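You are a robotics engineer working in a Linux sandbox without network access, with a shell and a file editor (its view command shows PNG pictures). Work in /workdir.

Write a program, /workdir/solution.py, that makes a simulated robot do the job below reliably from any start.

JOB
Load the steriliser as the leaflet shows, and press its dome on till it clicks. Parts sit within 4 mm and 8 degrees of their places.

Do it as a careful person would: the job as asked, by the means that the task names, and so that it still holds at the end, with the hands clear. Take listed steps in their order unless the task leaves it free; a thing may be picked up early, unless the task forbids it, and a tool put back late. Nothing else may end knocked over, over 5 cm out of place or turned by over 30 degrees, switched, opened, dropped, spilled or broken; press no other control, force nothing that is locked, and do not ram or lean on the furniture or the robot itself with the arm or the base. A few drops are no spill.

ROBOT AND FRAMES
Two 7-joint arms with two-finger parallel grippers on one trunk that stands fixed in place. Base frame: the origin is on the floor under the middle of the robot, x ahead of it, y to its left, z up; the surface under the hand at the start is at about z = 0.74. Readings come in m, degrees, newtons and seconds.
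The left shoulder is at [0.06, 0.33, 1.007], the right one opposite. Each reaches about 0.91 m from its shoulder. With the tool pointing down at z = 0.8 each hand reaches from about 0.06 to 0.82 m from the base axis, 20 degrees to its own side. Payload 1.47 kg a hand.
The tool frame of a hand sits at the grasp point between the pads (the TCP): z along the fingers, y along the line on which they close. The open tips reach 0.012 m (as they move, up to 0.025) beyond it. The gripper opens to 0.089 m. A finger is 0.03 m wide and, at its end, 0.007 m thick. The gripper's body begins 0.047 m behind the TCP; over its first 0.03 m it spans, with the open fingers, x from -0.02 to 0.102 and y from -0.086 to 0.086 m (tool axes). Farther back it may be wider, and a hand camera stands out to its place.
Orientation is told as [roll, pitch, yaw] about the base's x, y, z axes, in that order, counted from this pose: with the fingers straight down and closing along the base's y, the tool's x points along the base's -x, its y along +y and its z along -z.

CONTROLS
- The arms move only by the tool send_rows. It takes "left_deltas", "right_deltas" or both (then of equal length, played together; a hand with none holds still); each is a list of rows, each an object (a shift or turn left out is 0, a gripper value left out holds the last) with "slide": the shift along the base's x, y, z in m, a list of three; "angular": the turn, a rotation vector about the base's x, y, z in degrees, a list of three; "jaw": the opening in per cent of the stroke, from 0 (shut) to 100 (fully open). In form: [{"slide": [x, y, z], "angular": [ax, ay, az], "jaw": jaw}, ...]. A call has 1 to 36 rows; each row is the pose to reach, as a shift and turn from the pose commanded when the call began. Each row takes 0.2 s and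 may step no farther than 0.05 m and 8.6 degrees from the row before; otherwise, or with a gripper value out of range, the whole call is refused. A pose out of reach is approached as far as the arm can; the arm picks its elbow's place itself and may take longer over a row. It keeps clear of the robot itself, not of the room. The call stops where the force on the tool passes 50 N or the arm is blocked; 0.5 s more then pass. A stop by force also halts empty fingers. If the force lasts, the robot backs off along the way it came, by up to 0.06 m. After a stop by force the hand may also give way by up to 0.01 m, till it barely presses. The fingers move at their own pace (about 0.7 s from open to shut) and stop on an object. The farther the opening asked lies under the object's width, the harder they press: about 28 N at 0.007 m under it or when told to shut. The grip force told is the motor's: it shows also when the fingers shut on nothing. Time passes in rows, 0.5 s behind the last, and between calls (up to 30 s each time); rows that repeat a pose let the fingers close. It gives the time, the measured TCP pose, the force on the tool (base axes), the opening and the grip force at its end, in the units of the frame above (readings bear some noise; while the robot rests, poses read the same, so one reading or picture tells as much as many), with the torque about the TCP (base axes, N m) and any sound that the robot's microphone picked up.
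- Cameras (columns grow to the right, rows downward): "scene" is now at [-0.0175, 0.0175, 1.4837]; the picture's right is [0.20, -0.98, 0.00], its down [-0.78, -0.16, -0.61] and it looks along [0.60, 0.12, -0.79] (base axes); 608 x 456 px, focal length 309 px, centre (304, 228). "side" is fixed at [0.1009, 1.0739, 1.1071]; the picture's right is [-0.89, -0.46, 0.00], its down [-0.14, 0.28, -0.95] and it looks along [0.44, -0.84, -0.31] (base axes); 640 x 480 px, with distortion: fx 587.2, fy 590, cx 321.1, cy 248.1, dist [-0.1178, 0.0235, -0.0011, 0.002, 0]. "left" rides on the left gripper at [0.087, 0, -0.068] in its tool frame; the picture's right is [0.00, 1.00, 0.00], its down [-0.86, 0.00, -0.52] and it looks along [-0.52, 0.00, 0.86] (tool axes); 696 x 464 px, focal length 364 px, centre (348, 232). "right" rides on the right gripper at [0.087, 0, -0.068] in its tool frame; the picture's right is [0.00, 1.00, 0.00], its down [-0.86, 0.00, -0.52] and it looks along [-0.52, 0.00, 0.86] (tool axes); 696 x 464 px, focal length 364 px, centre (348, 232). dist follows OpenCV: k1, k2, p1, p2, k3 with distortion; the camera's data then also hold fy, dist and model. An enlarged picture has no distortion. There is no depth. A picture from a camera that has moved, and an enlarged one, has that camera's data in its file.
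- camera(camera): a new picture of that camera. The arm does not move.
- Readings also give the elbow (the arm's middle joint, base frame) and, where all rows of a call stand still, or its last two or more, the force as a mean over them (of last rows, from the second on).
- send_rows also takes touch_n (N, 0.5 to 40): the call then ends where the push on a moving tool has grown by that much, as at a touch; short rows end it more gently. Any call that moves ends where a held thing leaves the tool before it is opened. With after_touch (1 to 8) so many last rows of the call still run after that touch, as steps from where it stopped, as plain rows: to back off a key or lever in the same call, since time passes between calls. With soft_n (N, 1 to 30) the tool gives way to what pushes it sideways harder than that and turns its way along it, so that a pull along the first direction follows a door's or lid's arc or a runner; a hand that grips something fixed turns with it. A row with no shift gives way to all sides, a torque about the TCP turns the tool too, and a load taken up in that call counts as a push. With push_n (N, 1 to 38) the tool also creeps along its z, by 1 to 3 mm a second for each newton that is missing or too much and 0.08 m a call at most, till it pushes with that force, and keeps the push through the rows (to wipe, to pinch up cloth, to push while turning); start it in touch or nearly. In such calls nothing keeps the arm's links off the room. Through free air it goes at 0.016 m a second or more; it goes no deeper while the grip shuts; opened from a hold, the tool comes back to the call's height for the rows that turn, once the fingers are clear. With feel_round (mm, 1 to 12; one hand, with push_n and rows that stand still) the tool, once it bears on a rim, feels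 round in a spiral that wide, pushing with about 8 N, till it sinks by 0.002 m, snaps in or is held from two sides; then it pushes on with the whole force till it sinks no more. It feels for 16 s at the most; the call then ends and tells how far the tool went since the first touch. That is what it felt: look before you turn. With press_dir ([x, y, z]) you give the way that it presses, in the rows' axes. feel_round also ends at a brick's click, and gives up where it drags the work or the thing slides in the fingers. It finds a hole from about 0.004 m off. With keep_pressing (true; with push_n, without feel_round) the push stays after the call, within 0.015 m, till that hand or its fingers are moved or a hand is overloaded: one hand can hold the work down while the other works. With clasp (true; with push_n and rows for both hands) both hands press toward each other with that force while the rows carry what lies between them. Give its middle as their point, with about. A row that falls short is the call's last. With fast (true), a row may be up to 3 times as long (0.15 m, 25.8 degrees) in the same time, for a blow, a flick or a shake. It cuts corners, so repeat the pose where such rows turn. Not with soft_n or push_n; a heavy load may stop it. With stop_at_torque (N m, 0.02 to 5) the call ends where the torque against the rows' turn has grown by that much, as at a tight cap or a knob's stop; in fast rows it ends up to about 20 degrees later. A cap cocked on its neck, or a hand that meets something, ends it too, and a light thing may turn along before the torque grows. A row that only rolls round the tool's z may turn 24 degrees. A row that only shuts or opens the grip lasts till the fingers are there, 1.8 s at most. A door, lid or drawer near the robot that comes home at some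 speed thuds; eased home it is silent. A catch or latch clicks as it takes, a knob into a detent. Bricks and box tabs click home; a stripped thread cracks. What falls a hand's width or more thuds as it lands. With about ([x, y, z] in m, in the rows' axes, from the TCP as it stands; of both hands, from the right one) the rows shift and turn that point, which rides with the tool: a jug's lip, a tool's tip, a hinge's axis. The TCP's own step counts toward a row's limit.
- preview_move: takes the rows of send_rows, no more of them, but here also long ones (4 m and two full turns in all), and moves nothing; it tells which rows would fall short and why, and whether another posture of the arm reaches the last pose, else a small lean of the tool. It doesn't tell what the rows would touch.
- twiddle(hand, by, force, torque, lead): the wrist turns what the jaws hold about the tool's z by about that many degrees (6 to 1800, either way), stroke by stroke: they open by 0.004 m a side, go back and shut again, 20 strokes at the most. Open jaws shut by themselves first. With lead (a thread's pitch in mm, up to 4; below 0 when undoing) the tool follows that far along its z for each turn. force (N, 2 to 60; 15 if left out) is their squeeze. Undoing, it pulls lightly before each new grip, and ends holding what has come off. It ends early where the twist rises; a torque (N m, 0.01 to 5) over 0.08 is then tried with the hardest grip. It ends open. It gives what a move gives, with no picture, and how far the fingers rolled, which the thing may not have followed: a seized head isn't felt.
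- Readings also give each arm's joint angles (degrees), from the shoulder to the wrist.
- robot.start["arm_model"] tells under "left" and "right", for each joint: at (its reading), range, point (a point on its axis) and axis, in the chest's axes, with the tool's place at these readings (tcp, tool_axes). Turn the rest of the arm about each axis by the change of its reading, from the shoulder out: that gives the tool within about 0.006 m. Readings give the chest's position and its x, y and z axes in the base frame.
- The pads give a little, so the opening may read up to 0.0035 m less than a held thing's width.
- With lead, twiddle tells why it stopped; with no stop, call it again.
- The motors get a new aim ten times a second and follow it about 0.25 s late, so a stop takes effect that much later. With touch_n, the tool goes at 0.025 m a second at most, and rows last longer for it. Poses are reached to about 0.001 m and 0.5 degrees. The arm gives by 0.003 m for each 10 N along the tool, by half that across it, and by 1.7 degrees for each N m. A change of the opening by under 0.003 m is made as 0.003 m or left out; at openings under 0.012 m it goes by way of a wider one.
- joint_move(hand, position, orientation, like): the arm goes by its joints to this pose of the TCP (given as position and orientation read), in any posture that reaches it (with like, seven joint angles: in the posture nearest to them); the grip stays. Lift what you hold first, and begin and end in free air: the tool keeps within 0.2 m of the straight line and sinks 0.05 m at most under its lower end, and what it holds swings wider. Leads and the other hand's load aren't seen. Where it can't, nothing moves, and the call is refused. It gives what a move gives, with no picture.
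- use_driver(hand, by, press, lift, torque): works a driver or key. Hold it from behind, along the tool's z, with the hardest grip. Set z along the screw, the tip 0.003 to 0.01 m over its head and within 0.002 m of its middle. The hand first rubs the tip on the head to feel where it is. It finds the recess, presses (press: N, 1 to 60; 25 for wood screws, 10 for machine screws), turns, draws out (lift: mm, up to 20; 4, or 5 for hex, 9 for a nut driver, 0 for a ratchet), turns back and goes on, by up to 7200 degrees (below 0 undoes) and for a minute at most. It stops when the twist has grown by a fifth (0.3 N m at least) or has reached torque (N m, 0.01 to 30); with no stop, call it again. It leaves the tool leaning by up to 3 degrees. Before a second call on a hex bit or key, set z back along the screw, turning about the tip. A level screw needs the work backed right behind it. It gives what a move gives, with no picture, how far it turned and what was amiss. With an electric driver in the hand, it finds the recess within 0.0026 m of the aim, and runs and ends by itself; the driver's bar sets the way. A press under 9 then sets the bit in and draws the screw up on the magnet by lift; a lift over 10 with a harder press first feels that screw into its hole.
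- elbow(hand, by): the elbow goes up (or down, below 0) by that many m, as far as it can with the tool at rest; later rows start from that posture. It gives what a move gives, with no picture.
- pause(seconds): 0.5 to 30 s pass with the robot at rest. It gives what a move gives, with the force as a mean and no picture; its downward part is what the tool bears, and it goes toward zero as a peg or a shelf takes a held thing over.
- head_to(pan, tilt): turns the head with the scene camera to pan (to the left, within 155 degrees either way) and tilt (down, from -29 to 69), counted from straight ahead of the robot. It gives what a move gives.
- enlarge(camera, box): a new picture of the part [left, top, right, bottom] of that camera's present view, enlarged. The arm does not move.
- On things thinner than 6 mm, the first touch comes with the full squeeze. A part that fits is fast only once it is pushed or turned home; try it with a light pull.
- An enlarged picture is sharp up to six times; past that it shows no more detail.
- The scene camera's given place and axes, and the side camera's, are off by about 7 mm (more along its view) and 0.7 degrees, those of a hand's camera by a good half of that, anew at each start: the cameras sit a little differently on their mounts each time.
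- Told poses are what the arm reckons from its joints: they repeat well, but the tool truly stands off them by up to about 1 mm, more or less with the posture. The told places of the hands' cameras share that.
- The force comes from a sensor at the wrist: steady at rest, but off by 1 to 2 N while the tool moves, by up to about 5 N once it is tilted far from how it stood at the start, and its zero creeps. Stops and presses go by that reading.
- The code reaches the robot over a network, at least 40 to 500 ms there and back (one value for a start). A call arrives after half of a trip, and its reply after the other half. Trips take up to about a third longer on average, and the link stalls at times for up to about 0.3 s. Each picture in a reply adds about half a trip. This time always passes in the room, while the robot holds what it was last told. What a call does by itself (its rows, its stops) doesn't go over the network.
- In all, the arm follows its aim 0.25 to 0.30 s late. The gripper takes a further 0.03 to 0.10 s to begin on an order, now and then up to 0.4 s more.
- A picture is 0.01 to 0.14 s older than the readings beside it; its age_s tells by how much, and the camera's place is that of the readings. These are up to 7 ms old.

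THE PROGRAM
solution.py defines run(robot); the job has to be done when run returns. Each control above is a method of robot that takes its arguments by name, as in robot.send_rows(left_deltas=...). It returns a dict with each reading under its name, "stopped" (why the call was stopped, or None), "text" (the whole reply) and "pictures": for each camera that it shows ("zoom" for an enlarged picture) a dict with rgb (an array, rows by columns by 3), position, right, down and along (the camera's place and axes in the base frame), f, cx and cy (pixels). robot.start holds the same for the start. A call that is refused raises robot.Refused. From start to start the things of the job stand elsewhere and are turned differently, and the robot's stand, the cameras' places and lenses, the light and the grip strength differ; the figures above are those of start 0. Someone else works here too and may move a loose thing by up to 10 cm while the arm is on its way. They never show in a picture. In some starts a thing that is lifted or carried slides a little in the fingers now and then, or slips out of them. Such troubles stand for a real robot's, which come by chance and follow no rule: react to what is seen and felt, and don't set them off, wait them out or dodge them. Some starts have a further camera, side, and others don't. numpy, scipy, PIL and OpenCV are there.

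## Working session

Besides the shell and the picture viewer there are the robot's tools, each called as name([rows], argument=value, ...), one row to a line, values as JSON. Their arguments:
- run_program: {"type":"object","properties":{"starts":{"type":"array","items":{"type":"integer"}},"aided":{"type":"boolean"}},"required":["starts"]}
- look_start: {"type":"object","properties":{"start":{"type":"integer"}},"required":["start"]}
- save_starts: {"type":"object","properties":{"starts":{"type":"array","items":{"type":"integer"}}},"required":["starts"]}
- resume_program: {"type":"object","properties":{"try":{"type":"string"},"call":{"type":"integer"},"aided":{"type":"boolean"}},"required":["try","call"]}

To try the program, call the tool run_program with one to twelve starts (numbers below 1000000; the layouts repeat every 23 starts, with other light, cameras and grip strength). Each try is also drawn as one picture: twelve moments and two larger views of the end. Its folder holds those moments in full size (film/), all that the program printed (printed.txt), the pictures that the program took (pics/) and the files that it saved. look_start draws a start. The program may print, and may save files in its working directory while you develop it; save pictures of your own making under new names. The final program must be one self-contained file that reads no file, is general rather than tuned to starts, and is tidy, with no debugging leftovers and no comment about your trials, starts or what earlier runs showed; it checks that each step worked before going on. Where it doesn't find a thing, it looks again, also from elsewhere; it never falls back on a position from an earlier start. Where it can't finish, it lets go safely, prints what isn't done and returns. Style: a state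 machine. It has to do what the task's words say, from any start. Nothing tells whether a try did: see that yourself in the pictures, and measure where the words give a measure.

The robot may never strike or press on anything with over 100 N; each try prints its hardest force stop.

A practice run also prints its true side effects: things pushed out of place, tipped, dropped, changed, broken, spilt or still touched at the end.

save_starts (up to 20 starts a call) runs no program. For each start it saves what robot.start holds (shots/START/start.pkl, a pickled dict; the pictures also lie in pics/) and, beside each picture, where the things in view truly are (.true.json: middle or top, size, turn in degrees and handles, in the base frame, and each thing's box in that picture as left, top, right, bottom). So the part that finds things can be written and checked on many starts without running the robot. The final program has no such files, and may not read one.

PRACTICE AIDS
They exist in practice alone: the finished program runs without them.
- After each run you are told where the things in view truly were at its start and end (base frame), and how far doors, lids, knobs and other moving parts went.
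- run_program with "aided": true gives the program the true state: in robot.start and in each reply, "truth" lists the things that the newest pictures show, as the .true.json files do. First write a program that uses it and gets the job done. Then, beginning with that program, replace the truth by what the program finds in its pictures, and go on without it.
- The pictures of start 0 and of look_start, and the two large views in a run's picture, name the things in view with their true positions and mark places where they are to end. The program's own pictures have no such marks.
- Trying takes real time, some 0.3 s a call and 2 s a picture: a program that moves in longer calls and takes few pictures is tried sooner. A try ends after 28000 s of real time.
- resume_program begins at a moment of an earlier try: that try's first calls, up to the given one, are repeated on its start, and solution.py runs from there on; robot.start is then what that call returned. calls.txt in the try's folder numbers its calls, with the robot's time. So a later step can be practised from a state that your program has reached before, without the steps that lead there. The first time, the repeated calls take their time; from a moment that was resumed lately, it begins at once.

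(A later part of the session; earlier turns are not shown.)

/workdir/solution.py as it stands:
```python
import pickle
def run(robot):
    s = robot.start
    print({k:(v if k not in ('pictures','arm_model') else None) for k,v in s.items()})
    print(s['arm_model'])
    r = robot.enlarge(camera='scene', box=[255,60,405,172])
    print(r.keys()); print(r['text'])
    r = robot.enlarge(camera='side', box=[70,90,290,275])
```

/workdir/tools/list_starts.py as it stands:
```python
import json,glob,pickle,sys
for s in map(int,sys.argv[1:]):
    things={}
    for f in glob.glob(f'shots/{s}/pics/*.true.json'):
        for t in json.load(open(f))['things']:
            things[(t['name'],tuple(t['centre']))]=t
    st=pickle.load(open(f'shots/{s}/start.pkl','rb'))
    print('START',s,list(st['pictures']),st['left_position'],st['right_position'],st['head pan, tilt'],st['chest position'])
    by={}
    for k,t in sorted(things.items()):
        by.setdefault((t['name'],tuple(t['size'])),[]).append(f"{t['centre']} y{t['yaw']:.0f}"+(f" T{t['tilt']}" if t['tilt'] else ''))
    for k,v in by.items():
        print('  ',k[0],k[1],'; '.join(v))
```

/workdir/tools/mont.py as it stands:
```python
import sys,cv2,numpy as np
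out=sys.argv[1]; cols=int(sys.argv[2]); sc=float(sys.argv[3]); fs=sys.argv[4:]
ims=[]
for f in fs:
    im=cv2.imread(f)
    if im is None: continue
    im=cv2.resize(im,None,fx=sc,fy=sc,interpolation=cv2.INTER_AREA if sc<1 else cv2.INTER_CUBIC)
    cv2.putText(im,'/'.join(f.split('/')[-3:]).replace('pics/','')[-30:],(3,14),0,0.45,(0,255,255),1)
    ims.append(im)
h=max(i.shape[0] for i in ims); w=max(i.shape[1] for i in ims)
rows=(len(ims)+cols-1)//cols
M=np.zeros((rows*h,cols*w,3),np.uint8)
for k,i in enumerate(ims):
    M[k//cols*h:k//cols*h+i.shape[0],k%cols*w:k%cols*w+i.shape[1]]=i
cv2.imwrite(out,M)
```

View /workdir/tmp/m.png

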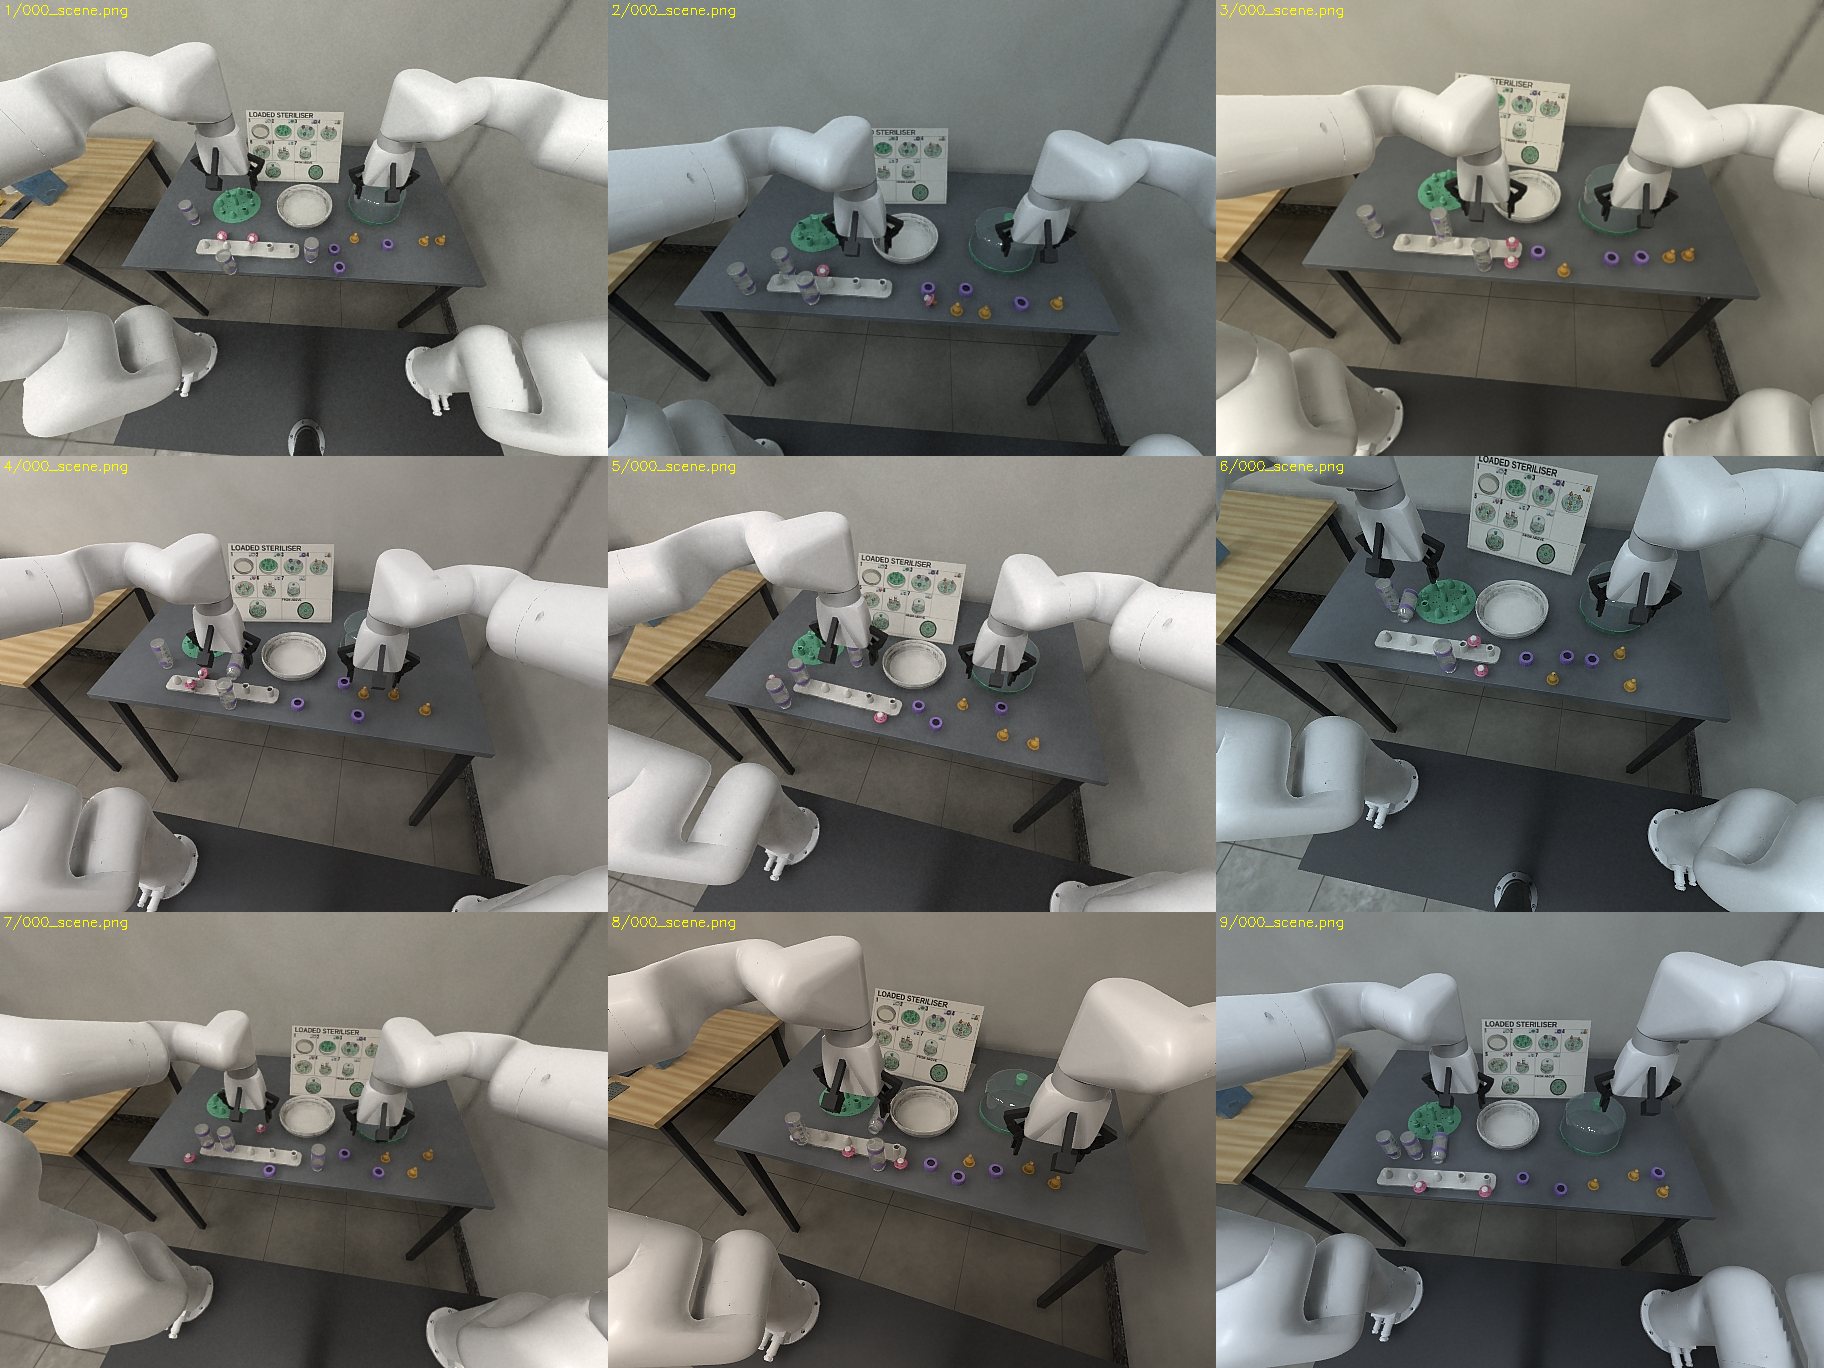

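```bash
cd /workdir; python3 tools/list_starts.py 10 11 12 13 14 15 16 17 18 19 | sed -e 's/(0[^)]*)//' | cut -c1-170; python3 tools/mont.py tmp/m.png 3 0.9 shots/{1,2,4,5,6,9}/pics/000_side.png
```

```text
START 10 ['scene', 'right', 'left', 'side'] [0.4403, 0.1415, 1.0433] [0.3957, -0.2403, 1.0627] [1.4, 50.7] [0.0001, -0.0002, 1.007]
   bottle collar  [0.409, -0.24, 0.75] y174; [0.42, -0.383, 0.75] y-11; [0.457, -0.028, 0.75] y166
   draining board  [0.425, 0.25, 0.76] y-90
   latex teat  [0.453, -0.302, 0.759] y72; [0.476, -0.184, 0.759] y-7; [0.505, -0.456, 0.759] y142
   peg rack  [0.663, 0.395, 0.779] y-93
   soother  [0.352, 0.074, 0.763] y-95; [0.424, 0.044, 0.763] y69
   steriliser base  [0.627, 0.095, 0.761] y179
   steriliser dome  [0.654, -0.208, 0.819] y160
   upturned bottle  [0.371, 0.166, 0.796] y91; [0.426, 0.327, 0.806] y150; [0.48, 0.518, 0.796] y-180
START 11 ['scene', 'right', 'left', 'side'] [0.5787, 0.3267, 1.0092] [0.4439, -0.1312, 1.0584] [14.3, 52.8] [0.0, -0.0, 1.0071]
   bottle collar  [0.552, 0.001, 0.75] y-33; [0.557, -0.237, 0.75] y50; [0.562, -0.083, 0.75] y-76
   draining board  [0.525, 0.35, 0.76] y-90
   latex teat  [0.478, 0.026, 0.759] y-56; [0.499, -0.34, 0.759] y44; [0.644, -0.284, 0.759] y-31
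   peg rack  [0.747, 0.517, 0.779] y-96
   soother  [0.451, 0.23, 0.763] y90; [0.531, 0.308, 0.772] y-11
   steriliser base  [0.718, 0.216, 0.761] y-103
   steriliser dome  [0.737, -0.073, 0.819] y90
   upturned bottle  [0.459, 0.332, 0.796] y75; [0.584, 0.417, 0.796] y-63; [0.596, 0.628, 0.765] y124 T90
START 12 ['scene', 'right', 'left', 'side'] [0.549, 0.3151, 1.0128] [0.4333, -0.1622, 1.0438] [16.0, 53.5] [-0.0001, -0.0001, 1.0071]
   bottle collar  [0.464, 0.073, 0.75] y139; [0.475, -0.163, 0.75] y93; [0.477, -0.281, 0.75] y137
   draining board  [0.475, 0.35, 0.76] y-90
   latex teat  [0.42, -0.153, 0.759] y90; [0.475, -0.006, 0.759] y174; [0.492, -0.076, 0.759] y-3
   peg rack  [0.741, 0.501, 0.779] y-173
   soother  [0.404, 0.15, 0.763] y105; [0.548, 0.272, 0.76] y68 T129
   steriliser base  [0.671, 0.166, 0.761] y-164
   steriliser dome  [0.693, -0.146, 0.819] y-79
   upturned bottle  [0.426, 0.606, 0.796] y20; [0.475, 0.346, 0.806] y-40; [0.522, 0.639, 0.796] y-51
START 13 ['scene', 'right', 'left', 'side'] [0.4251, 0.1837, 1.0221] [0.4345, -0.1597, 0.9953] [8.9, 50.2] [0.0, -0.0, 1.007]
   bottle collar  [0.445, -0.073, 0.75] y-160; [0.51, -0.002, 0.75] y-79; [0.603, -0.353, 0.75] y-82
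   draining board  [0.475, 0.3, 0.76] y-90
   latex teat  [0.405, -0.217, 0.759] y-178; [0.481, -0.306, 0.759] y-149; [0.492, -0.172, 0.759] y-51
   peg rack  [0.739, 0.536, 0.779] y147
   soother  [0.4, 0.362, 0.763] y175; [0.478, 0.083, 0.754] y29 T59
   steriliser base  [0.699, 0.109, 0.761] y-97
   steriliser dome  [0.676, -0.15, 0.819] y-89
   upturned bottle  [0.475, 0.295, 0.806] y-174; [0.478, 0.551, 0.796] y18; [0.582, 0.333, 0.796] y-119
START 14 ['scene', 'right', 'left', 'side'] [0.4923, 0.2563, 1.0087] [0.4365, -0.1529, 1.0368] [12.2, 52.4] [0.0, -0.0001, 1.0072]
   bottle collar  [0.384, -0.015, 0.75] y-73; [0.396, -0.102, 0.75] y-106; [0.483, 0.012, 0.75] y81
   draining board  [0.449, 0.275, 0.76] y-88
   latex teat  [0.43, -0.186, 0.759] y170; [0.443, -0.288, 0.759] y41; [0.519, -0.329, 0.759] y123
   peg rack  [0.681, 0.374, 0.779] y-80
   soother  [0.357, 0.11, 0.763] y175; [0.479, 0.134, 0.772] y133
   steriliser base  [0.669, 0.086, 0.761] y86
   steriliser dome  [0.632, -0.173, 0.819] y-90
   upturned bottle  [0.367, 0.391, 0.796] y-166; [0.427, 0.238, 0.806] y-176; [0.444, 0.544, 0.796] y-134
START 15 ['scene', 'right', 'left', 'side'] [0.4044, 0.2245, 1.0914] [0.3804, -0.0928, 1.0857] [13.7, 51.2] [0.0001, 0.0001, 1.0071]
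   bottle collar  [0.431, -0.078, 0.75] y-27; [0.452, -0.005, 0.75] y113; [0.54, -0.17, 0.75] y-88
   draining board  [0.475, 0.4, 0.76] y-90
   latex teat  [0.467, -0.185, 0.759] y94; [0.518, -0.266, 0.759] y49; [0.534, 0.009, 0.759] y89
   peg rack  [0.693, 0.486, 0.779] y-90
   soother  [0.404, 0.216, 0.763] y-93; [0.457, 0.265, 0.764] y-174 T59
   steriliser base  [0.669, 0.213, 0.761] y-88
   steriliser dome  [0.712, -0.097, 0.819] y-11
   upturned bottle  [0.383, 0.561, 0.796] y-27; [0.51, 0.655, 0.796] y3; [0.564, 0.352, 0.765] y87 T90
START 16 ['scene', 'right', 'left', 'side'] [0.368, 0.1333, 1.0801] [0.4401, -0.1418, 1.0264] [3.4, 49.3] [0.0001, -0.0001, 1.007]
   bottle collar  [0.471, -0.194, 0.75] y-166; [0.541, -0.149, 0.75] y107; [0.561, -0.014, 0.75] y-155
   draining board  [0.525, 0.3, 0.76] y-90
   latex teat  [0.461, -0.431, 0.759] y151; [0.559, -0.25, 0.759] y31; [0.574, -0.356, 0.759] y-120
   peg rack  [0.763, 0.411, 0.779] y-67
   soother  [0.451, 0.245, 0.763] y44; [0.466, 0.131, 0.763] y11
   steriliser base  [0.749, 0.09, 0.761] y-175
   steriliser dome  [0.764, -0.185, 0.819] y-82
   upturned bottle  [0.463, 0.533, 0.796] y-169; [0.547, 0.555, 0.796] y-10; [0.644, 0.321, 0.764] y-90 T90
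START 17 ['scene', 'right', 'left', 'side'] [0.4383, 0.1495, 1.0409] [0.4148, -0.2052, 1.0852] [4.5, 50.1] [-0.0001, 0.0, 1.007]
   bottle collar  [0.497, -0.122, 0.75] y9; [0.512, -0.016, 0.75] y-74; [0.572, -0.364, 0.75] y28
   draining board  [0.525, 0.25, 0.76] y-90
   latex teat  [0.476, -0.25, 0.759] y-62; [0.555, -0.462, 0.759] y-60; [0.579, -0.165, 0.759] y-4
   peg rack  [0.762, 0.337, 0.779] y86
   soother  [0.472, 0.169, 0.754] y80 T59; [0.485, 0.093, 0.763] y122
   steriliser base  [0.717, 0.032, 0.761] y-79
   steriliser dome  [0.759, -0.271, 0.819] y-169
   upturned bottle  [0.462, 0.355, 0.796] y-131; [0.567, 0.54, 0.796] y-8; [0.638, 0.519, 0.796] y92
START 18 ['scene', 'right', 'left', 'side'] [0.4624, -0.0196, 1.0289] [0.3945, -0.3382, 1.0907] [-0.8, 55.0] [0.0, 0.0001, 1.0071]
   bottle collar  [0.351, -0.359, 0.75] y126; [0.492, -0.333, 0.75] y-178; [0.57, -0.463, 0.75] y12
   draining board  [0.425, 0.2, 0.76] y-90
   latex teat  [0.395, -0.45, 0.759] y-4; [0.413, -0.235, 0.759] y129; [0.433, -0.099, 0.759] y81
   peg rack  [0.653, 0.311, 0.779] y-27
   soother  [0.352, -0.053, 0.763] y-90; [0.425, 0.114, 0.776] y-90
   steriliser base  [0.589, 0.002, 0.761] y-90
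   steriliser dome  [0.671, -0.276, 0.819] y-104
   upturned bottle  [0.348, 0.109, 0.796] y-125; [0.402, 0.251, 0.806] y118; [0.449, 0.431, 0.796] y-69
START 19 ['scene', 'right', 'left', 'side'] [0.444, 0.1318, 1.0119] [0.4012, -0.2305, 1.0406] [6.9, 53.0] [-0.0003, -0.0001, 1.0071]
   bottle collar  [0.376, -0.026, 0.75] y82; [0.432, -0.095, 0.75] y-130; [0.627, -0.389, 0.75] y122
   draining board  [0.425, 0.25, 0.76] y-90
   latex teat  [0.382, -0.229, 0.759] y-45; [0.392, -0.165, 0.759] y57; [0.456, -0.251, 0.759] y126
   peg rack  [0.595, 0.292, 0.779] y93
   soother  [0.356, 0.4, 0.763] y-158; [0.396, 0.044, 0.763] y47
   steriliser base  [0.607, 0.04, 0.761] y-93
   steriliser dome  [0.611, -0.212, 0.819] y-90
   upturned bottle  [0.359, 0.172, 0.796] y-94; [0.425, 0.246, 0.806] y-40; [0.522, 0.471, 0.796] y-39
```

View /workdir/tmp/m.png

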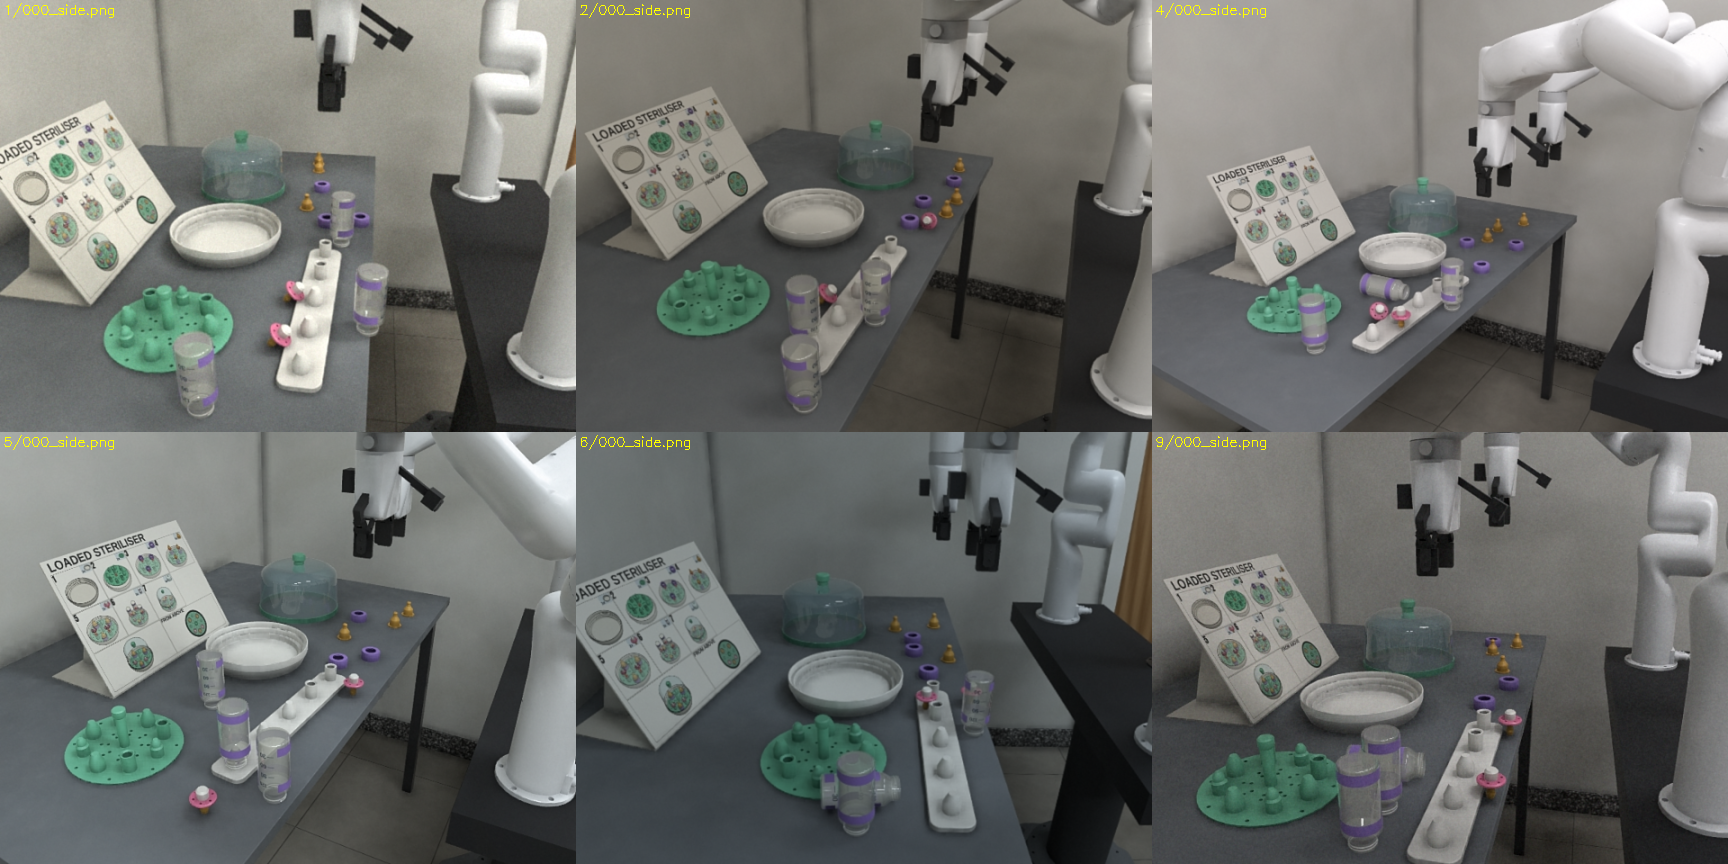

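```bash
cd /workdir
cat > explib.py <<'EOF'
import numpy as np, time, pickle
from scipy.spatial.transform import Rotation as Rot
R0=np.diag([-1.,1.,-1.])
def rpy2R(o): return Rot.from_euler('xyz',o,degrees=True).as_matrix()@R0
def R2rpy(R): return Rot.from_matrix(R@R0).as_euler('xyz',degrees=True).tolist()
def toolR(az,tilt):
    # camera side toward azimuth az, fingers leaning toward az by tilt
    a,t=np.radians(az),np.radians(tilt)
    u=np.array([np.cos(a),np.sin(a),0]); up=np.array([0,0,1.])
    z=np.sin(t)*u-np.cos(t)*up; x=np.cos(t)*u+np.sin(t)*up
    return np.column_stack([x,np.cross(z,x),z])
CAMP=np.array([0.087,0,-0.068]); CAMA=np.array([-0.5176,0,0.8556])
def lookpose(target,az,tilt,dist):
    R=toolR(az,tilt); return np.array(target)-dist*R@CAMA-R@CAMP,R
class B:
    def __init__(s,robot):
        s.r=robot; s.last=robot.start; s.cmd={h:(np.array(robot.start[h+'_position']),rpy2R(robot.start[h+'_orientation'])) for h in('left','right')}; s.log=[]
    def jm(s,h,p,R,like=None):
        t=time.time()
        kw=dict(like=like) if like is not None else {}
        try: r=s.r.joint_move(hand=h,position=list(map(float,p)),orientation=R2rpy(R),**kw)
        except s.r.Refused as e:
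            print('REFUSED',e); return None
        s.last=r; s.cmd[h]=(np.array(p),R); print('jm',h,np.round(p,3),r[h+'_position'],r[h+'_joint angles'],r['stopped'],r['time_s'],round(time.time()-t,2)); return r
    def mv(s,h,p,R=None,jaw=None,step=0.04,**kw):
        p0,Ra=s.cmd[h]; R=Ra if R is None else R; d=np.array(p)-p0; w=Rot.from_matrix(R@Ra.T).as_rotvec(degrees=True)
        n=int(max(1,np.ceil(np.linalg.norm(d)/step),np.ceil(np.linalg.norm(w)/8)))
        rows=[dict(slide=(d*(i+1)/n).tolist(),angular=(w*(i+1)/n).tolist(),**({} if jaw is None else dict(jaw=jaw))) for i in range(n)]
        t=time.time(); r=s.r.send_rows(**{h+'_deltas':rows},**kw); s.last=r; s.cmd[h]=(np.array(p),R)
        print('mv',h,np.round(p,4),r[h+'_position'],r[h+'_orientation'],r[h+'_joint angles'],r['stopped'],r['time_s'],list(r.get('pictures',{})),round(time.time()-t,2)); return r
    def pic(s,h,box=None):
        t=time.time(); r=s.r.camera(camera=h) if box is None else s.r.enlarge(camera=h,box=box)
        s.log.append(dict(hand=h,last={k:v for k,v in s.last.items() if k not in('pictures','arm_model')},truth=r.get('truth'))); print('pic',len(s.log),list(r),round(time.time()-t,2)); return r
EOF
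cat explib.py > solution.py; cat >> solution.py <<'EOF'
def run(robot):
    b=B(robot)
    p,R=lookpose([0.652,0.513,0.76],20,31,0.26)
    r=b.jm('left',p,R); print(r['text'])
    r=b.mv('left',p+[0,0,0.001]); print(r['text'])
    r=b.pic('left'); print(r['text'])
    b.pic('left',[188,125,508,339])
    b.pic('side')
    for az,tilt,d in((20,-30,0.30),(110,-30,0.3),(-70,-30,0.3)):
        p,R=lookpose([0.652,0.513,0.77],az,tilt,d)
        if b.jm('left',p,R): b.pic('left',[188,125,508,339])
    p,R=lookpose([0.652,0.513,0.77],180,35,0.3)
    rows=[dict(slide=[0.5,0,0]),dict(slide=[0.5,0,0],angular=[0,0,170])]
    r=robot.preview_move(left_deltas=rows); print(r)
    r=robot.preview_move(left_deltas=[dict(slide=[0.0,0,0.01])]); print(r)
    pickle.dump(b.log,open('log.pkl','wb'))
EOF
```

```text
(no output)
```

run_program(starts=[0], aided=true)

```text
start 0: the program ran to its end; ended at 11 s after 12 calls; force stops 0; side effects: none; picture: runs/003_start0/film.png
truly, at the start (base frame, m): steriliser base middle [0.634, 0.176, 0.761], turned 57.0 degrees; peg rack middle [0.652, 0.513, 0.779], turned -158.0 degrees; upturned bottle middle [0.414, 0.637, 0.765], turned -180.0 degrees; bottle collar middle [0.35, 0.238, 0.75], turned 72.0 degrees; latex teat middle [0.459, -0.075, 0.759], turned -162.0 degrees; upturned bottle middle [0.425, 0.428, 0.806], turned -65.0 degrees; bottle collar middle [0.4, 0.033, 0.75], turned 27.0 degrees; latex teat middle [0.366, -0.238, 0.759], turned -18.0 degrees; upturned bottle middle [0.37, 0.337, 0.796], turned -156.0 degrees; bottle collar middle [0.443, -0.245, 0.75], turned -83.0 degrees; latex teat middle [0.479, -0.381, 0.759], turned -117.0 degrees; soother middle [0.425, 0.264, 0.776], turned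 -90.0 degrees; soother middle [0.492, 0.065, 0.754], turned -97.0 degrees; steriliser dome middle [0.646, -0.201, 0.819], turned 85.0 degrees; draining board middle [0.425, 0.35, 0.76], turned -90.0 degrees
truly, at the end (base frame, m): steriliser base middle [0.634, 0.176, 0.761], turned 57.0 degrees; peg rack middle [0.652, 0.513, 0.779], turned -158.0 degrees; upturned bottle middle [0.414, 0.637, 0.765], turned -180.0 degrees; bottle collar middle [0.35, 0.238, 0.75], turned 72.0 degrees; latex teat middle [0.459, -0.075, 0.759], turned -162.0 degrees; upturned bottle middle [0.425, 0.428, 0.806], turned -65.0 degrees; bottle collar middle [0.4, 0.033, 0.75], turned 27.0 degrees; latex teat middle [0.366, -0.238, 0.759], turned -18.0 degrees; upturned bottle middle [0.37, 0.337, 0.796], turned -156.0 degrees; bottle collar middle [0.443, -0.245, 0.75], turned -83.0 degrees; latex teat middle [0.479, -0.381, 0.759], turned -117.0 degrees; soother middle [0.425, 0.264, 0.776], turned -90.0 degrees; soother middle [0.492, 0.065, 0.754], turned -97.0 degrees; steriliser dome middle [0.646, -0.201, 0.819], turned 85.0 degrees; leaflet middle [0.913, 0.142, 0.873], turned -90.0 degrees; draining board middle [0.425, 0.35, 0.76], turned -90.0 degrees
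6], 'size': [0.39, 0.064, 0.04], 'yaw': -90.0, 'tilt': 0, 'foot_top_z': [0.74, 0.78]}], 'pictures': {}}
{'stopped': None, 'text': 'every row is in reach', 'every row is in reach': '', 'truth': [{'name': 'steriliser base', 'centre': [0.634, 0.176, 0.761], 'size': [0.234, 0.234, 0.042], 'yaw': 57.0, 'tilt': 0, 'foot_top_z': [0.74, 0.782]}, {'name': 'peg rack', 'centre': [0.652, 0.513, 0.779], 'size': [0.206, 0.206, 0.078], 'yaw': -158.0, 'tilt': 0, 'foot_top_z': [0.74, 0.818]}, {'name': 'upturned bottle', 'centre': [0.414, 0.637, 0.765], 'size': [0.049, 0.049, 0.112], 'yaw': -180.0, 'tilt': 90, 'foot_top_z': [0.737, 0.792]}, {'name': 'bottle collar', 'centre': [0.35, 0.238, 0.75], 'size': [0.042, 0.042, 0.02], 'yaw': 72.0, 'tilt': 0, 'foot_top_z': [0.74, 0.759]}, {'name': 'latex teat', 'centre': [0.459, -0.075, 0.759], 'size': [0.035, 0.035, 0.038], 'yaw': -162.0, 'tilt': 0, 'foot_top_z': [0.74, 0.778]}, {'name': 'upturned bottle', 'centre': [0.425, 0.428, 0.806], 'size': [0.049, 0.049, 0.112], 'yaw': -65.0, 'tilt': 0, 'foot_top_z': [0.75, 0.862]}, {'name': 'bottle collar', 'centre': [0.4, 0.033, 0.75], 'size': [0.042, 0.042, 0.02], 'yaw': 27.0, 'tilt': 0, 'foot_top_z': [0.74, 0.759]}, {'name': 'latex teat', 'centre': [0.366, -0.238, 0.759], 'size': [0.035, 0.035, 0.038], 'yaw': -18.0, 'tilt': 0, 'foot_top_z': [0.74, 0.778]}, {'name': 'upturned bottle', 'centre': [0.37, 0.337, 0.796], 'size': [0.049, 0.049, 0.112], 'yaw': -156.0, 'tilt': 0, 'foot_top_z': [0.74, 0.852]}, {'name': 'bottle collar', 'centre': [0.443, -0.245, 0.75], 'size': [0.042, 0.042, 0.02], 'yaw': -83.0, 'tilt': 0, 'foot_top_z': [0.74, 0.759]}, {'name': 'latex teat', 'centre': [0.479, -0.381, 0.759], 'size': [0.035, 0.035, 0.038], 'yaw': -117.0, 'tilt': 0, 'foot_top_z': [0.74, 0.778]}, {'name': 'soother',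 'centre': [0.425, 0.264, 0.776], 'size': [0.04, 0.04, 0.045], 'yaw': -90.0, 'tilt': 0, 'foot_top_z': [0.754, 0.799]}, {'name': 'soother', 'centre': [0.492, 0.065, 0.754], 'size': [0.04, 0.04, 0.045], 'yaw': -97.0, 'tilt': 59, 'foot_top_z': [0.719, 0.79]}, {'name': 'steriliser dome', 'centre': [0.646, -0.201, 0.819], 'size': [0.223, 0.223, 0.158], 'yaw': 85.0, 'tilt': 0, 'foot_top_z': [0.74, 0.898]}, {'name': 'leaflet', 'centre': [0.913, 0.142, 0.873], 'size': [0.42, 0.193, 0.265], 'yaw': -90.0, 'tilt': 0, 'foot_top_z': [0.74, 1.005]}, {'name': 'draining board', 'centre': [0.425, 0.35, 0.76], 'size': [0.39, 0.064, 0.04], 'yaw': -90.0, 'tilt': 0, 'foot_top_z': [0.74, 0.78]}], 'pictures': {}}
```

```bash
cd /workdir; cut -c1-600 runs/003_start0/printed.txt; ls runs/003_start0 runs/003_start0/pics | grep -v json; cat runs/003_start0/calls.txt
```

```text
jm left [0.616 0.5   0.917] [0.6158, 0.5, 0.9164] [-74.4, 18.2, 56.9, 124.6, -45.3, 18.7, 36.7] None 3.3 1.92
time_s: 3.3
left_position: [0.6158, 0.5, 0.9164]
left_orientation: [0.3, 30.9, -160.1]
left_wrist_force: [0.0, -0.3, -0.1]
left_wrist_torque: [0.03, -0.01, 0.02]
left_grip_width: 0.0887
left_gripper_force: 0.2
left_joint angles: [-74.4, 18.2, 56.9, 124.6, -45.3, 18.7, 36.7]
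left_elbow: [0.134, 0.4331, 1.276]
right_position: [0.3856, -0.0684, 1.0886]
right_orientation: [0.0, 0.0, -0.1]
right_wrist_force: [0.2, -0.1, 0.0]
right_wrist_torque: [0.01, 0.03, 0.0]
right_grip_width: 0.0887
right_gripper_force: 0.0
right_joint angles: [37.1, -11.7, 1.5, 109.4, 0.3, 82.3, -141.4]
right_elbow: [0.0529, -0.3339, 1.305]
chest position: [-0.0, -0.0001, 1.0071]
chest axes: [[1.0, 0.0, 0.0], [0.0, 1.0, 0.0], [0.0, 0.0, 1.0]]
head pan, tilt: [11.6, 52.5]
mv left [0.6156 0.4997 0.9179] [0.6157, 0.5001, 0.9175] [0.3, 30.9, -160.0] [-74.6, 18.0, 57.1, 124.6, -45.0, 18.8, 36.6] None 4.1 [] 0.48
time_s: 4.1
left_position: [0.6157, 0.5001, 0.9175]
left_orientation: [0.3, 30.9, -160.0]
left_wrist_force: [-0.3, 0.2, -0.1]
left_wrist_torque: [-0.02, -0.03, -0.02]
left_grip_width: 0.0887
left_gripper_force: 0.0
left_joint angles: [-74.6, 18.0, 57.1, 124.6, -45.0, 18.8, 36.6]
left_elbow: [0.1341, 0.4319, 1.2772]
right_position: [0.3855, -0.0683, 1.0886]
right_orientation: [0.0, 0.0, 0.0]
right_wrist_force: [0.0, -0.1, -0.1]
right_wrist_torque: [0.01, 0.01, 0.0]
right_grip_width: 0.0887
right_gripper_force: 0.0
right_joint angles: [37.1, -11.7, 1.5, 109.4, 0.3, 82.3, -141.4]
right_elbow: [0.0529, -0.3339, 1.305]
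left joints allow a turn about the tool's z of: [230.0, -160.0]
chest position: [-0.0, -0.0001, 1.0071]
chest axes: [[1.0, 0.0, 0.0], [0.0, 1.0, 0.0], [0.0, 0.0, 1.0]]
head pan, tilt: [11.6, 52.5]
pic 1 ['stopped', 'text', 'taken', 'truth', 'pictures'] 0.55
taken
pic 2 ['stopped', 'text', '2.17 times; it has an f, cx and cy of its own', 'truth', 'pictures'] 0.41
pic 3 ['stopped', 'text', 'taken', 'truth', 'pictures'] 0.55
REFUSED it found no way there; nothing moved
jm left [0.6   0.657 0.899] [0.5998, 0.6567, 0.899] [-54.0, 46.4, 21.5, 66.4, 13.3, 79.0, 68.6] None 6.8 1.3
pic 4 ['stopped', 'text', '2.17 times; it has an f, cx and cy of its own', 'truth', 'pictures'] 0.52
jm left [0.704 0.369 0.899] [0.7043, 0.3683, 0.8996] [1.8, 53.6, 10.2, 50.6, -34.4, 92.1, -57.4] None 10.2 2.05
pic 5 ['stopped', 'text', '2.17 times; it has an f, cx and cy of its own', 'truth', 'pictures'] 0.65
{'stopped': None, 'text': 'left hand would fall short: row 1, 2 (row 1: the arm is stretched; short by 0.48 m and 0.0 degrees; no clear posture reaches the last pose from here)', 'left hand would fall short': 'row 1, 2 (row 1: the arm is stretched; short by 0.48 m and 0.0 degrees; no clear posture reaches the last pose from here)', 'truth': [{'name': 'steriliser base', 'centre': [0.634, 0.176, 0.761], 'size': [0.234, 0.234, 0.042], 'yaw': 57.0, 'tilt': 0, 'foot_top_z': [0.74, 0.782]}, {'name': 'peg rack', 'centre': [0.652, 0.513, 0.779], 'size': [0.206, 0.206, 0.078], 'yaw': -158.0, 'tilt': 0,
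{'stopped': None, 'text': 'every row is in reach', 'every row is in reach': '', 'truth': [{'name': 'steriliser base', 'centre': [0.634, 0.176, 0.761], 'size': [0.234, 0.234, 0.042], 'yaw': 57.0, 'tilt': 0, 'foot_top_z': [0.74, 0.782]}, {'name': 'peg rack', 'centre': [0.652, 0.513, 0.779], 'size': [0.206, 0.206, 0.078], 'yaw': -158.0, 'tilt': 0, 'foot_top_z': [0.74, 0.818]}, {'name': 'upturned bottle', 'centre': [0.414, 0.637, 0.765], 'size': [0.049, 0.049, 0.112], 'yaw': -180.0, 'tilt': 90, 'foot_top_z': [0.737, 0.792]}, {'name': 'bottle collar', 'centre': [0.35, 0.238, 0.75], 'size': [0.042, 
runs/003_start0:
calls.txt
film
film.png
log.pkl
pics
printed.txt
solution.py

runs/003_start0/pics:
000_left.png
000_right.png
000_scene.png
000_side.png
003_left.png
004_zoom.png
005_side.png
009_zoom.png
011_zoom.png
1 3.3 s joint_move
2 4.1 s send_rows
3 4.3 s camera
4 4.5 s enlarge
5 4.7 s camera
6 6.8 s joint_move
7 6.9 s enlarge
8 10.2 s joint_move
9 10.3 s enlarge
10 10.4 s preview_move
11 10.5 s preview_move
```

```bash
cd /workdir; P=runs/003_start0/pics; python3 tools/mont.py tmp/m.png 2 1 $P/003_left.png $P/004_zoom.png $P/009_zoom.png $P/011_zoom.png $P/005_side.png
```

```text
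(no output)
```

View /workdir/tmp/m.png

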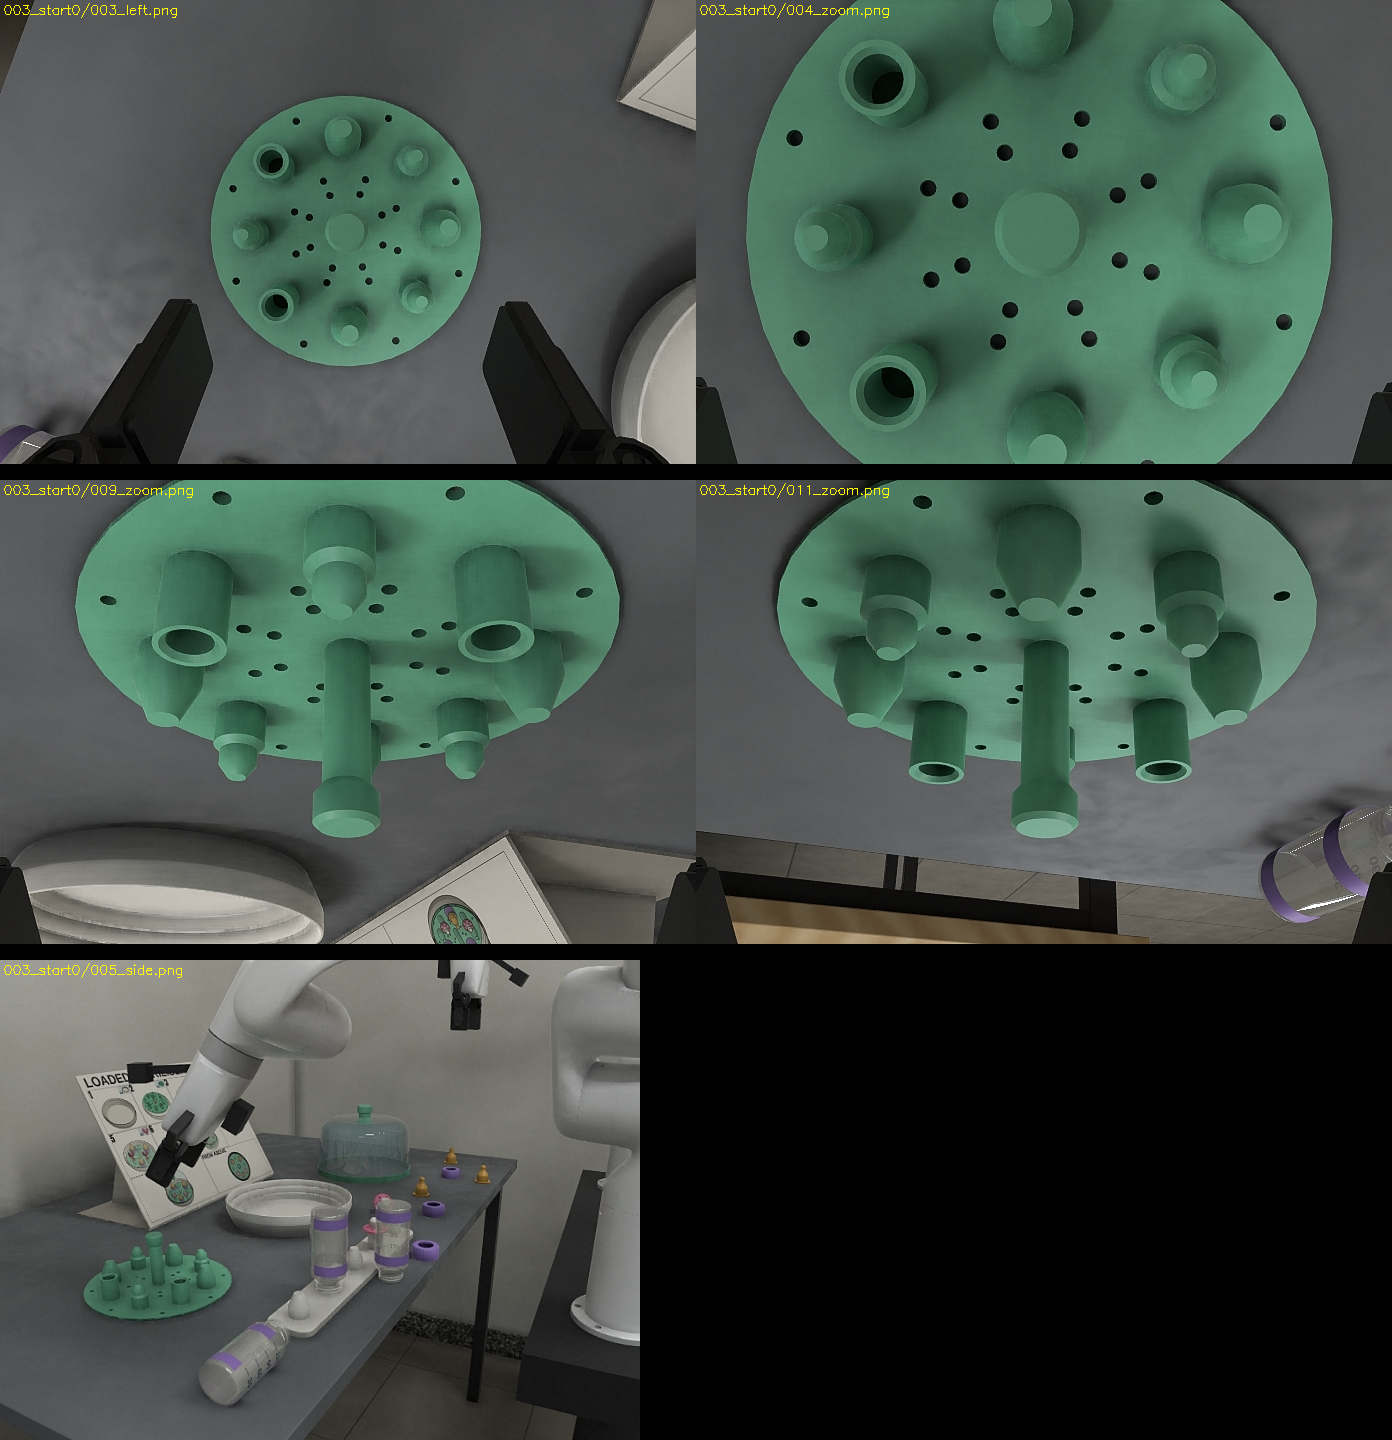

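```bash
cd /workdir; cat explib.py > solution.py; cat >> solution.py <<'EOF'
def campose(c,t,up):
    a=np.array(t,float)-c; a/=np.linalg.norm(a)
    up=np.array(up,float); d=up-a*(up@a); d/=np.linalg.norm(d)   # picture's down = toward the gripper's body
    C=np.column_stack([np.cross(d,a),d,a])
    Ct=np.column_stack([[0,1,0],[-0.8556,0,-0.5176],CAMA])
    R=C@Ct.T; return np.array(c)-R@CAMP,R
def zoom(b,h,t,size):
    p,R=b.cmd[h]; c=p+R@CAMP; d=np.linalg.norm(np.array(t)-c); hh=364*size/d/2
    b.pic(h,[int(348-1.5*hh),int(232-hh),int(348+1.5*hh),int(232+hh)])
def side(b,t,az,el,d,size,h='left'):
    a,e=np.radians(az),np.radians(el)
    c=np.array(t)+d*np.array([np.cos(a)*np.cos(e),np.sin(a)*np.cos(e),np.sin(e)])
    for up in([0,0,1],[-np.sin(a),np.cos(a),0.3],[np.sin(a),-np.cos(a),0.3],[0,0,-1]):
        p,R=campose(c,t,up)
        if p[2]<0.9: continue
        if b.jm(h,p,R): zoom(b,h,t,size); return
def run(robot):
    b=B(robot)
    b.jm('right',[0.3,-0.45,1.15],toolR(180,0))
    T=[0.652,0.513,0.745]
    for az,tilt,d in((20,31,0.3),(70,20,0.3),(120,5,0.3),(-30,25,0.3),(-90,5,0.3),(-150,5,0.33),(20,31,0.42)):
        p,R=lookpose(T,az,tilt,d)
        if b.jm('left',p,R): zoom(b,'left',T,0.23)
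    side(b,[0.652,0.513,0.77],200,20,0.42,0.15)
    side(b,[0.652,0.513,0.77],150,20,0.42,0.15)
    side(b,[0.425,0.428,0.806],-80,17,0.42,0.14)
    side(b,[0.37,0.337,0.796],-70,17,0.42,0.14)
    side(b,[0.414,0.637,0.765],0,89,0.3,0.1)
    side(b,[0.35,0.238,0.75],-90,22,0.38,0.065)
    side(b,[0.35,0.238,0.75],0,89,0.3,0.055)
    side(b,[0.425,0.264,0.776],-90,22,0.38,0.07)
    side(b,[0.425,0.264,0.776],0,89,0.3,0.055)
    side(b,[0.492,0.065,0.754],0,89,0.3,0.06)
    side(b,[0.459,-0.075,0.759],100,22,0.38,0.065)
    side(b,[0.459,-0.075,0.759],90,70,0.3,0.055)
    side(b,[0.634,0.176,0.76],0,89,0.35,0.26)
    side(b,[0.634,0.176,0.76],120,22,0.42,0.18)
    side(b,[0.634,0.066,0.77],100,35,0.3,0.06)
    side(b,[0.646,-0.201,0.819],110,17,0.45,0.2)
    side(b,[0.425,0.35,0.75],0,89,0.35,0.3)
    # gripper from the side camera
    s=robot.start['pictures']['side']; c=np.array(s['position']); a=np.array(s['along']); dn=np.array(s['down']); rt=np.array(s['right'])
    P=c+0.55*a; P[2]=0.97; a=(P-c)/np.linalg.norm(P-c); dn=dn-a*(dn@a); dn/=np.linalg.norm(dn); rt=np.cross(dn,a)
    R=np.column_stack([a,np.cross(dn,a),dn])
    box=[321-170,20,321+170,275]
    if b.jm('left',P,R):
        for jaw in(100,75,55,45,25,10,0):
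            r=robot.send_rows(left_deltas=[dict(jaw=jaw)]); b.last=r; print(jaw,r['left_grip_width'],r['left_gripper_force'],r['time_s']); b.pic('side',box); b.pic('left')
    R=np.column_stack([-rt,np.cross(dn,-rt),dn])
    if b.jm('left',P,R): b.pic('side',box); b.pic('side')
    pickle.dump(b.log,open('log.pkl','wb'))
    print('\n'*3000)
EOF
```

```text
(no output)
```

run_program(starts=[0])

```text
start 0: the program ran to its end; ended at 72 s after 70 calls; force stops 0; side effects: none; picture: runs/004_start0/film.png
truly, at the start (base frame, m): steriliser base middle [0.634, 0.176, 0.761], turned 57.0 degrees; peg rack middle [0.652, 0.513, 0.779], turned -158.0 degrees; upturned bottle middle [0.414, 0.637, 0.765], turned -180.0 degrees; bottle collar middle [0.35, 0.238, 0.75], turned 72.0 degrees; latex teat middle [0.459, -0.075, 0.759], turned -162.0 degrees; upturned bottle middle [0.425, 0.428, 0.806], turned -65.0 degrees; bottle collar middle [0.4, 0.033, 0.75], turned 27.0 degrees; latex teat middle [0.366, -0.238, 0.759], turned -18.0 degrees; upturned bottle middle [0.37, 0.337, 0.796], turned -156.0 degrees; bottle collar middle [0.443, -0.245, 0.75], turned -83.0 degrees; latex teat middle [0.479, -0.381, 0.759], turned -117.0 degrees; soother middle [0.425, 0.264, 0.776], turned -90.0 degrees; soother middle [0.492, 0.065, 0.754], turned -97.0 degrees; steriliser dome middle [0.646, -0.201, 0.819], turned 85.0 degrees; draining board middle [0.425, 0.35, 0.76], turned -90.0 degrees
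truly, at the end (base frame, m): steriliser base middle [0.634, 0.176, 0.761], turned 57.0 degrees; peg rack middle [0.652, 0.513, 0.779], turned -158.0 degrees; upturned bottle middle [0.414, 0.637, 0.765], turned -180.0 degrees; bottle collar middle [0.35, 0.238, 0.75], turned 72.0 degrees; latex teat middle [0.459, -0.075, 0.759], turned -162.0 degrees; upturned bottle middle [0.425, 0.428, 0.806], turned -65.0 degrees; bottle collar middle [0.4, 0.033, 0.75], turned 27.0 degrees; latex teat middle [0.366, -0.238, 0.759], turned -18.0 degrees; upturned bottle middle [0.37, 0.337, 0.796], turned -156.0 degrees; bottle collar middle [0.443, -0.245, 0.75], turned -83.0 degrees; latex teat middle [0.479, -0.381, 0.759], turned -117.0 degrees; soother middle [0.425, 0.264, 0.776], turned -90.0 degrees; soother middle [0.492, 0.065, 0.754], turned -97.0 degrees; steriliser dome middle [0.646, -0.201, 0.819], turned 85.0 degrees; draining board middle [0.425, 0.35, 0.76], turned -90.0 degrees
```

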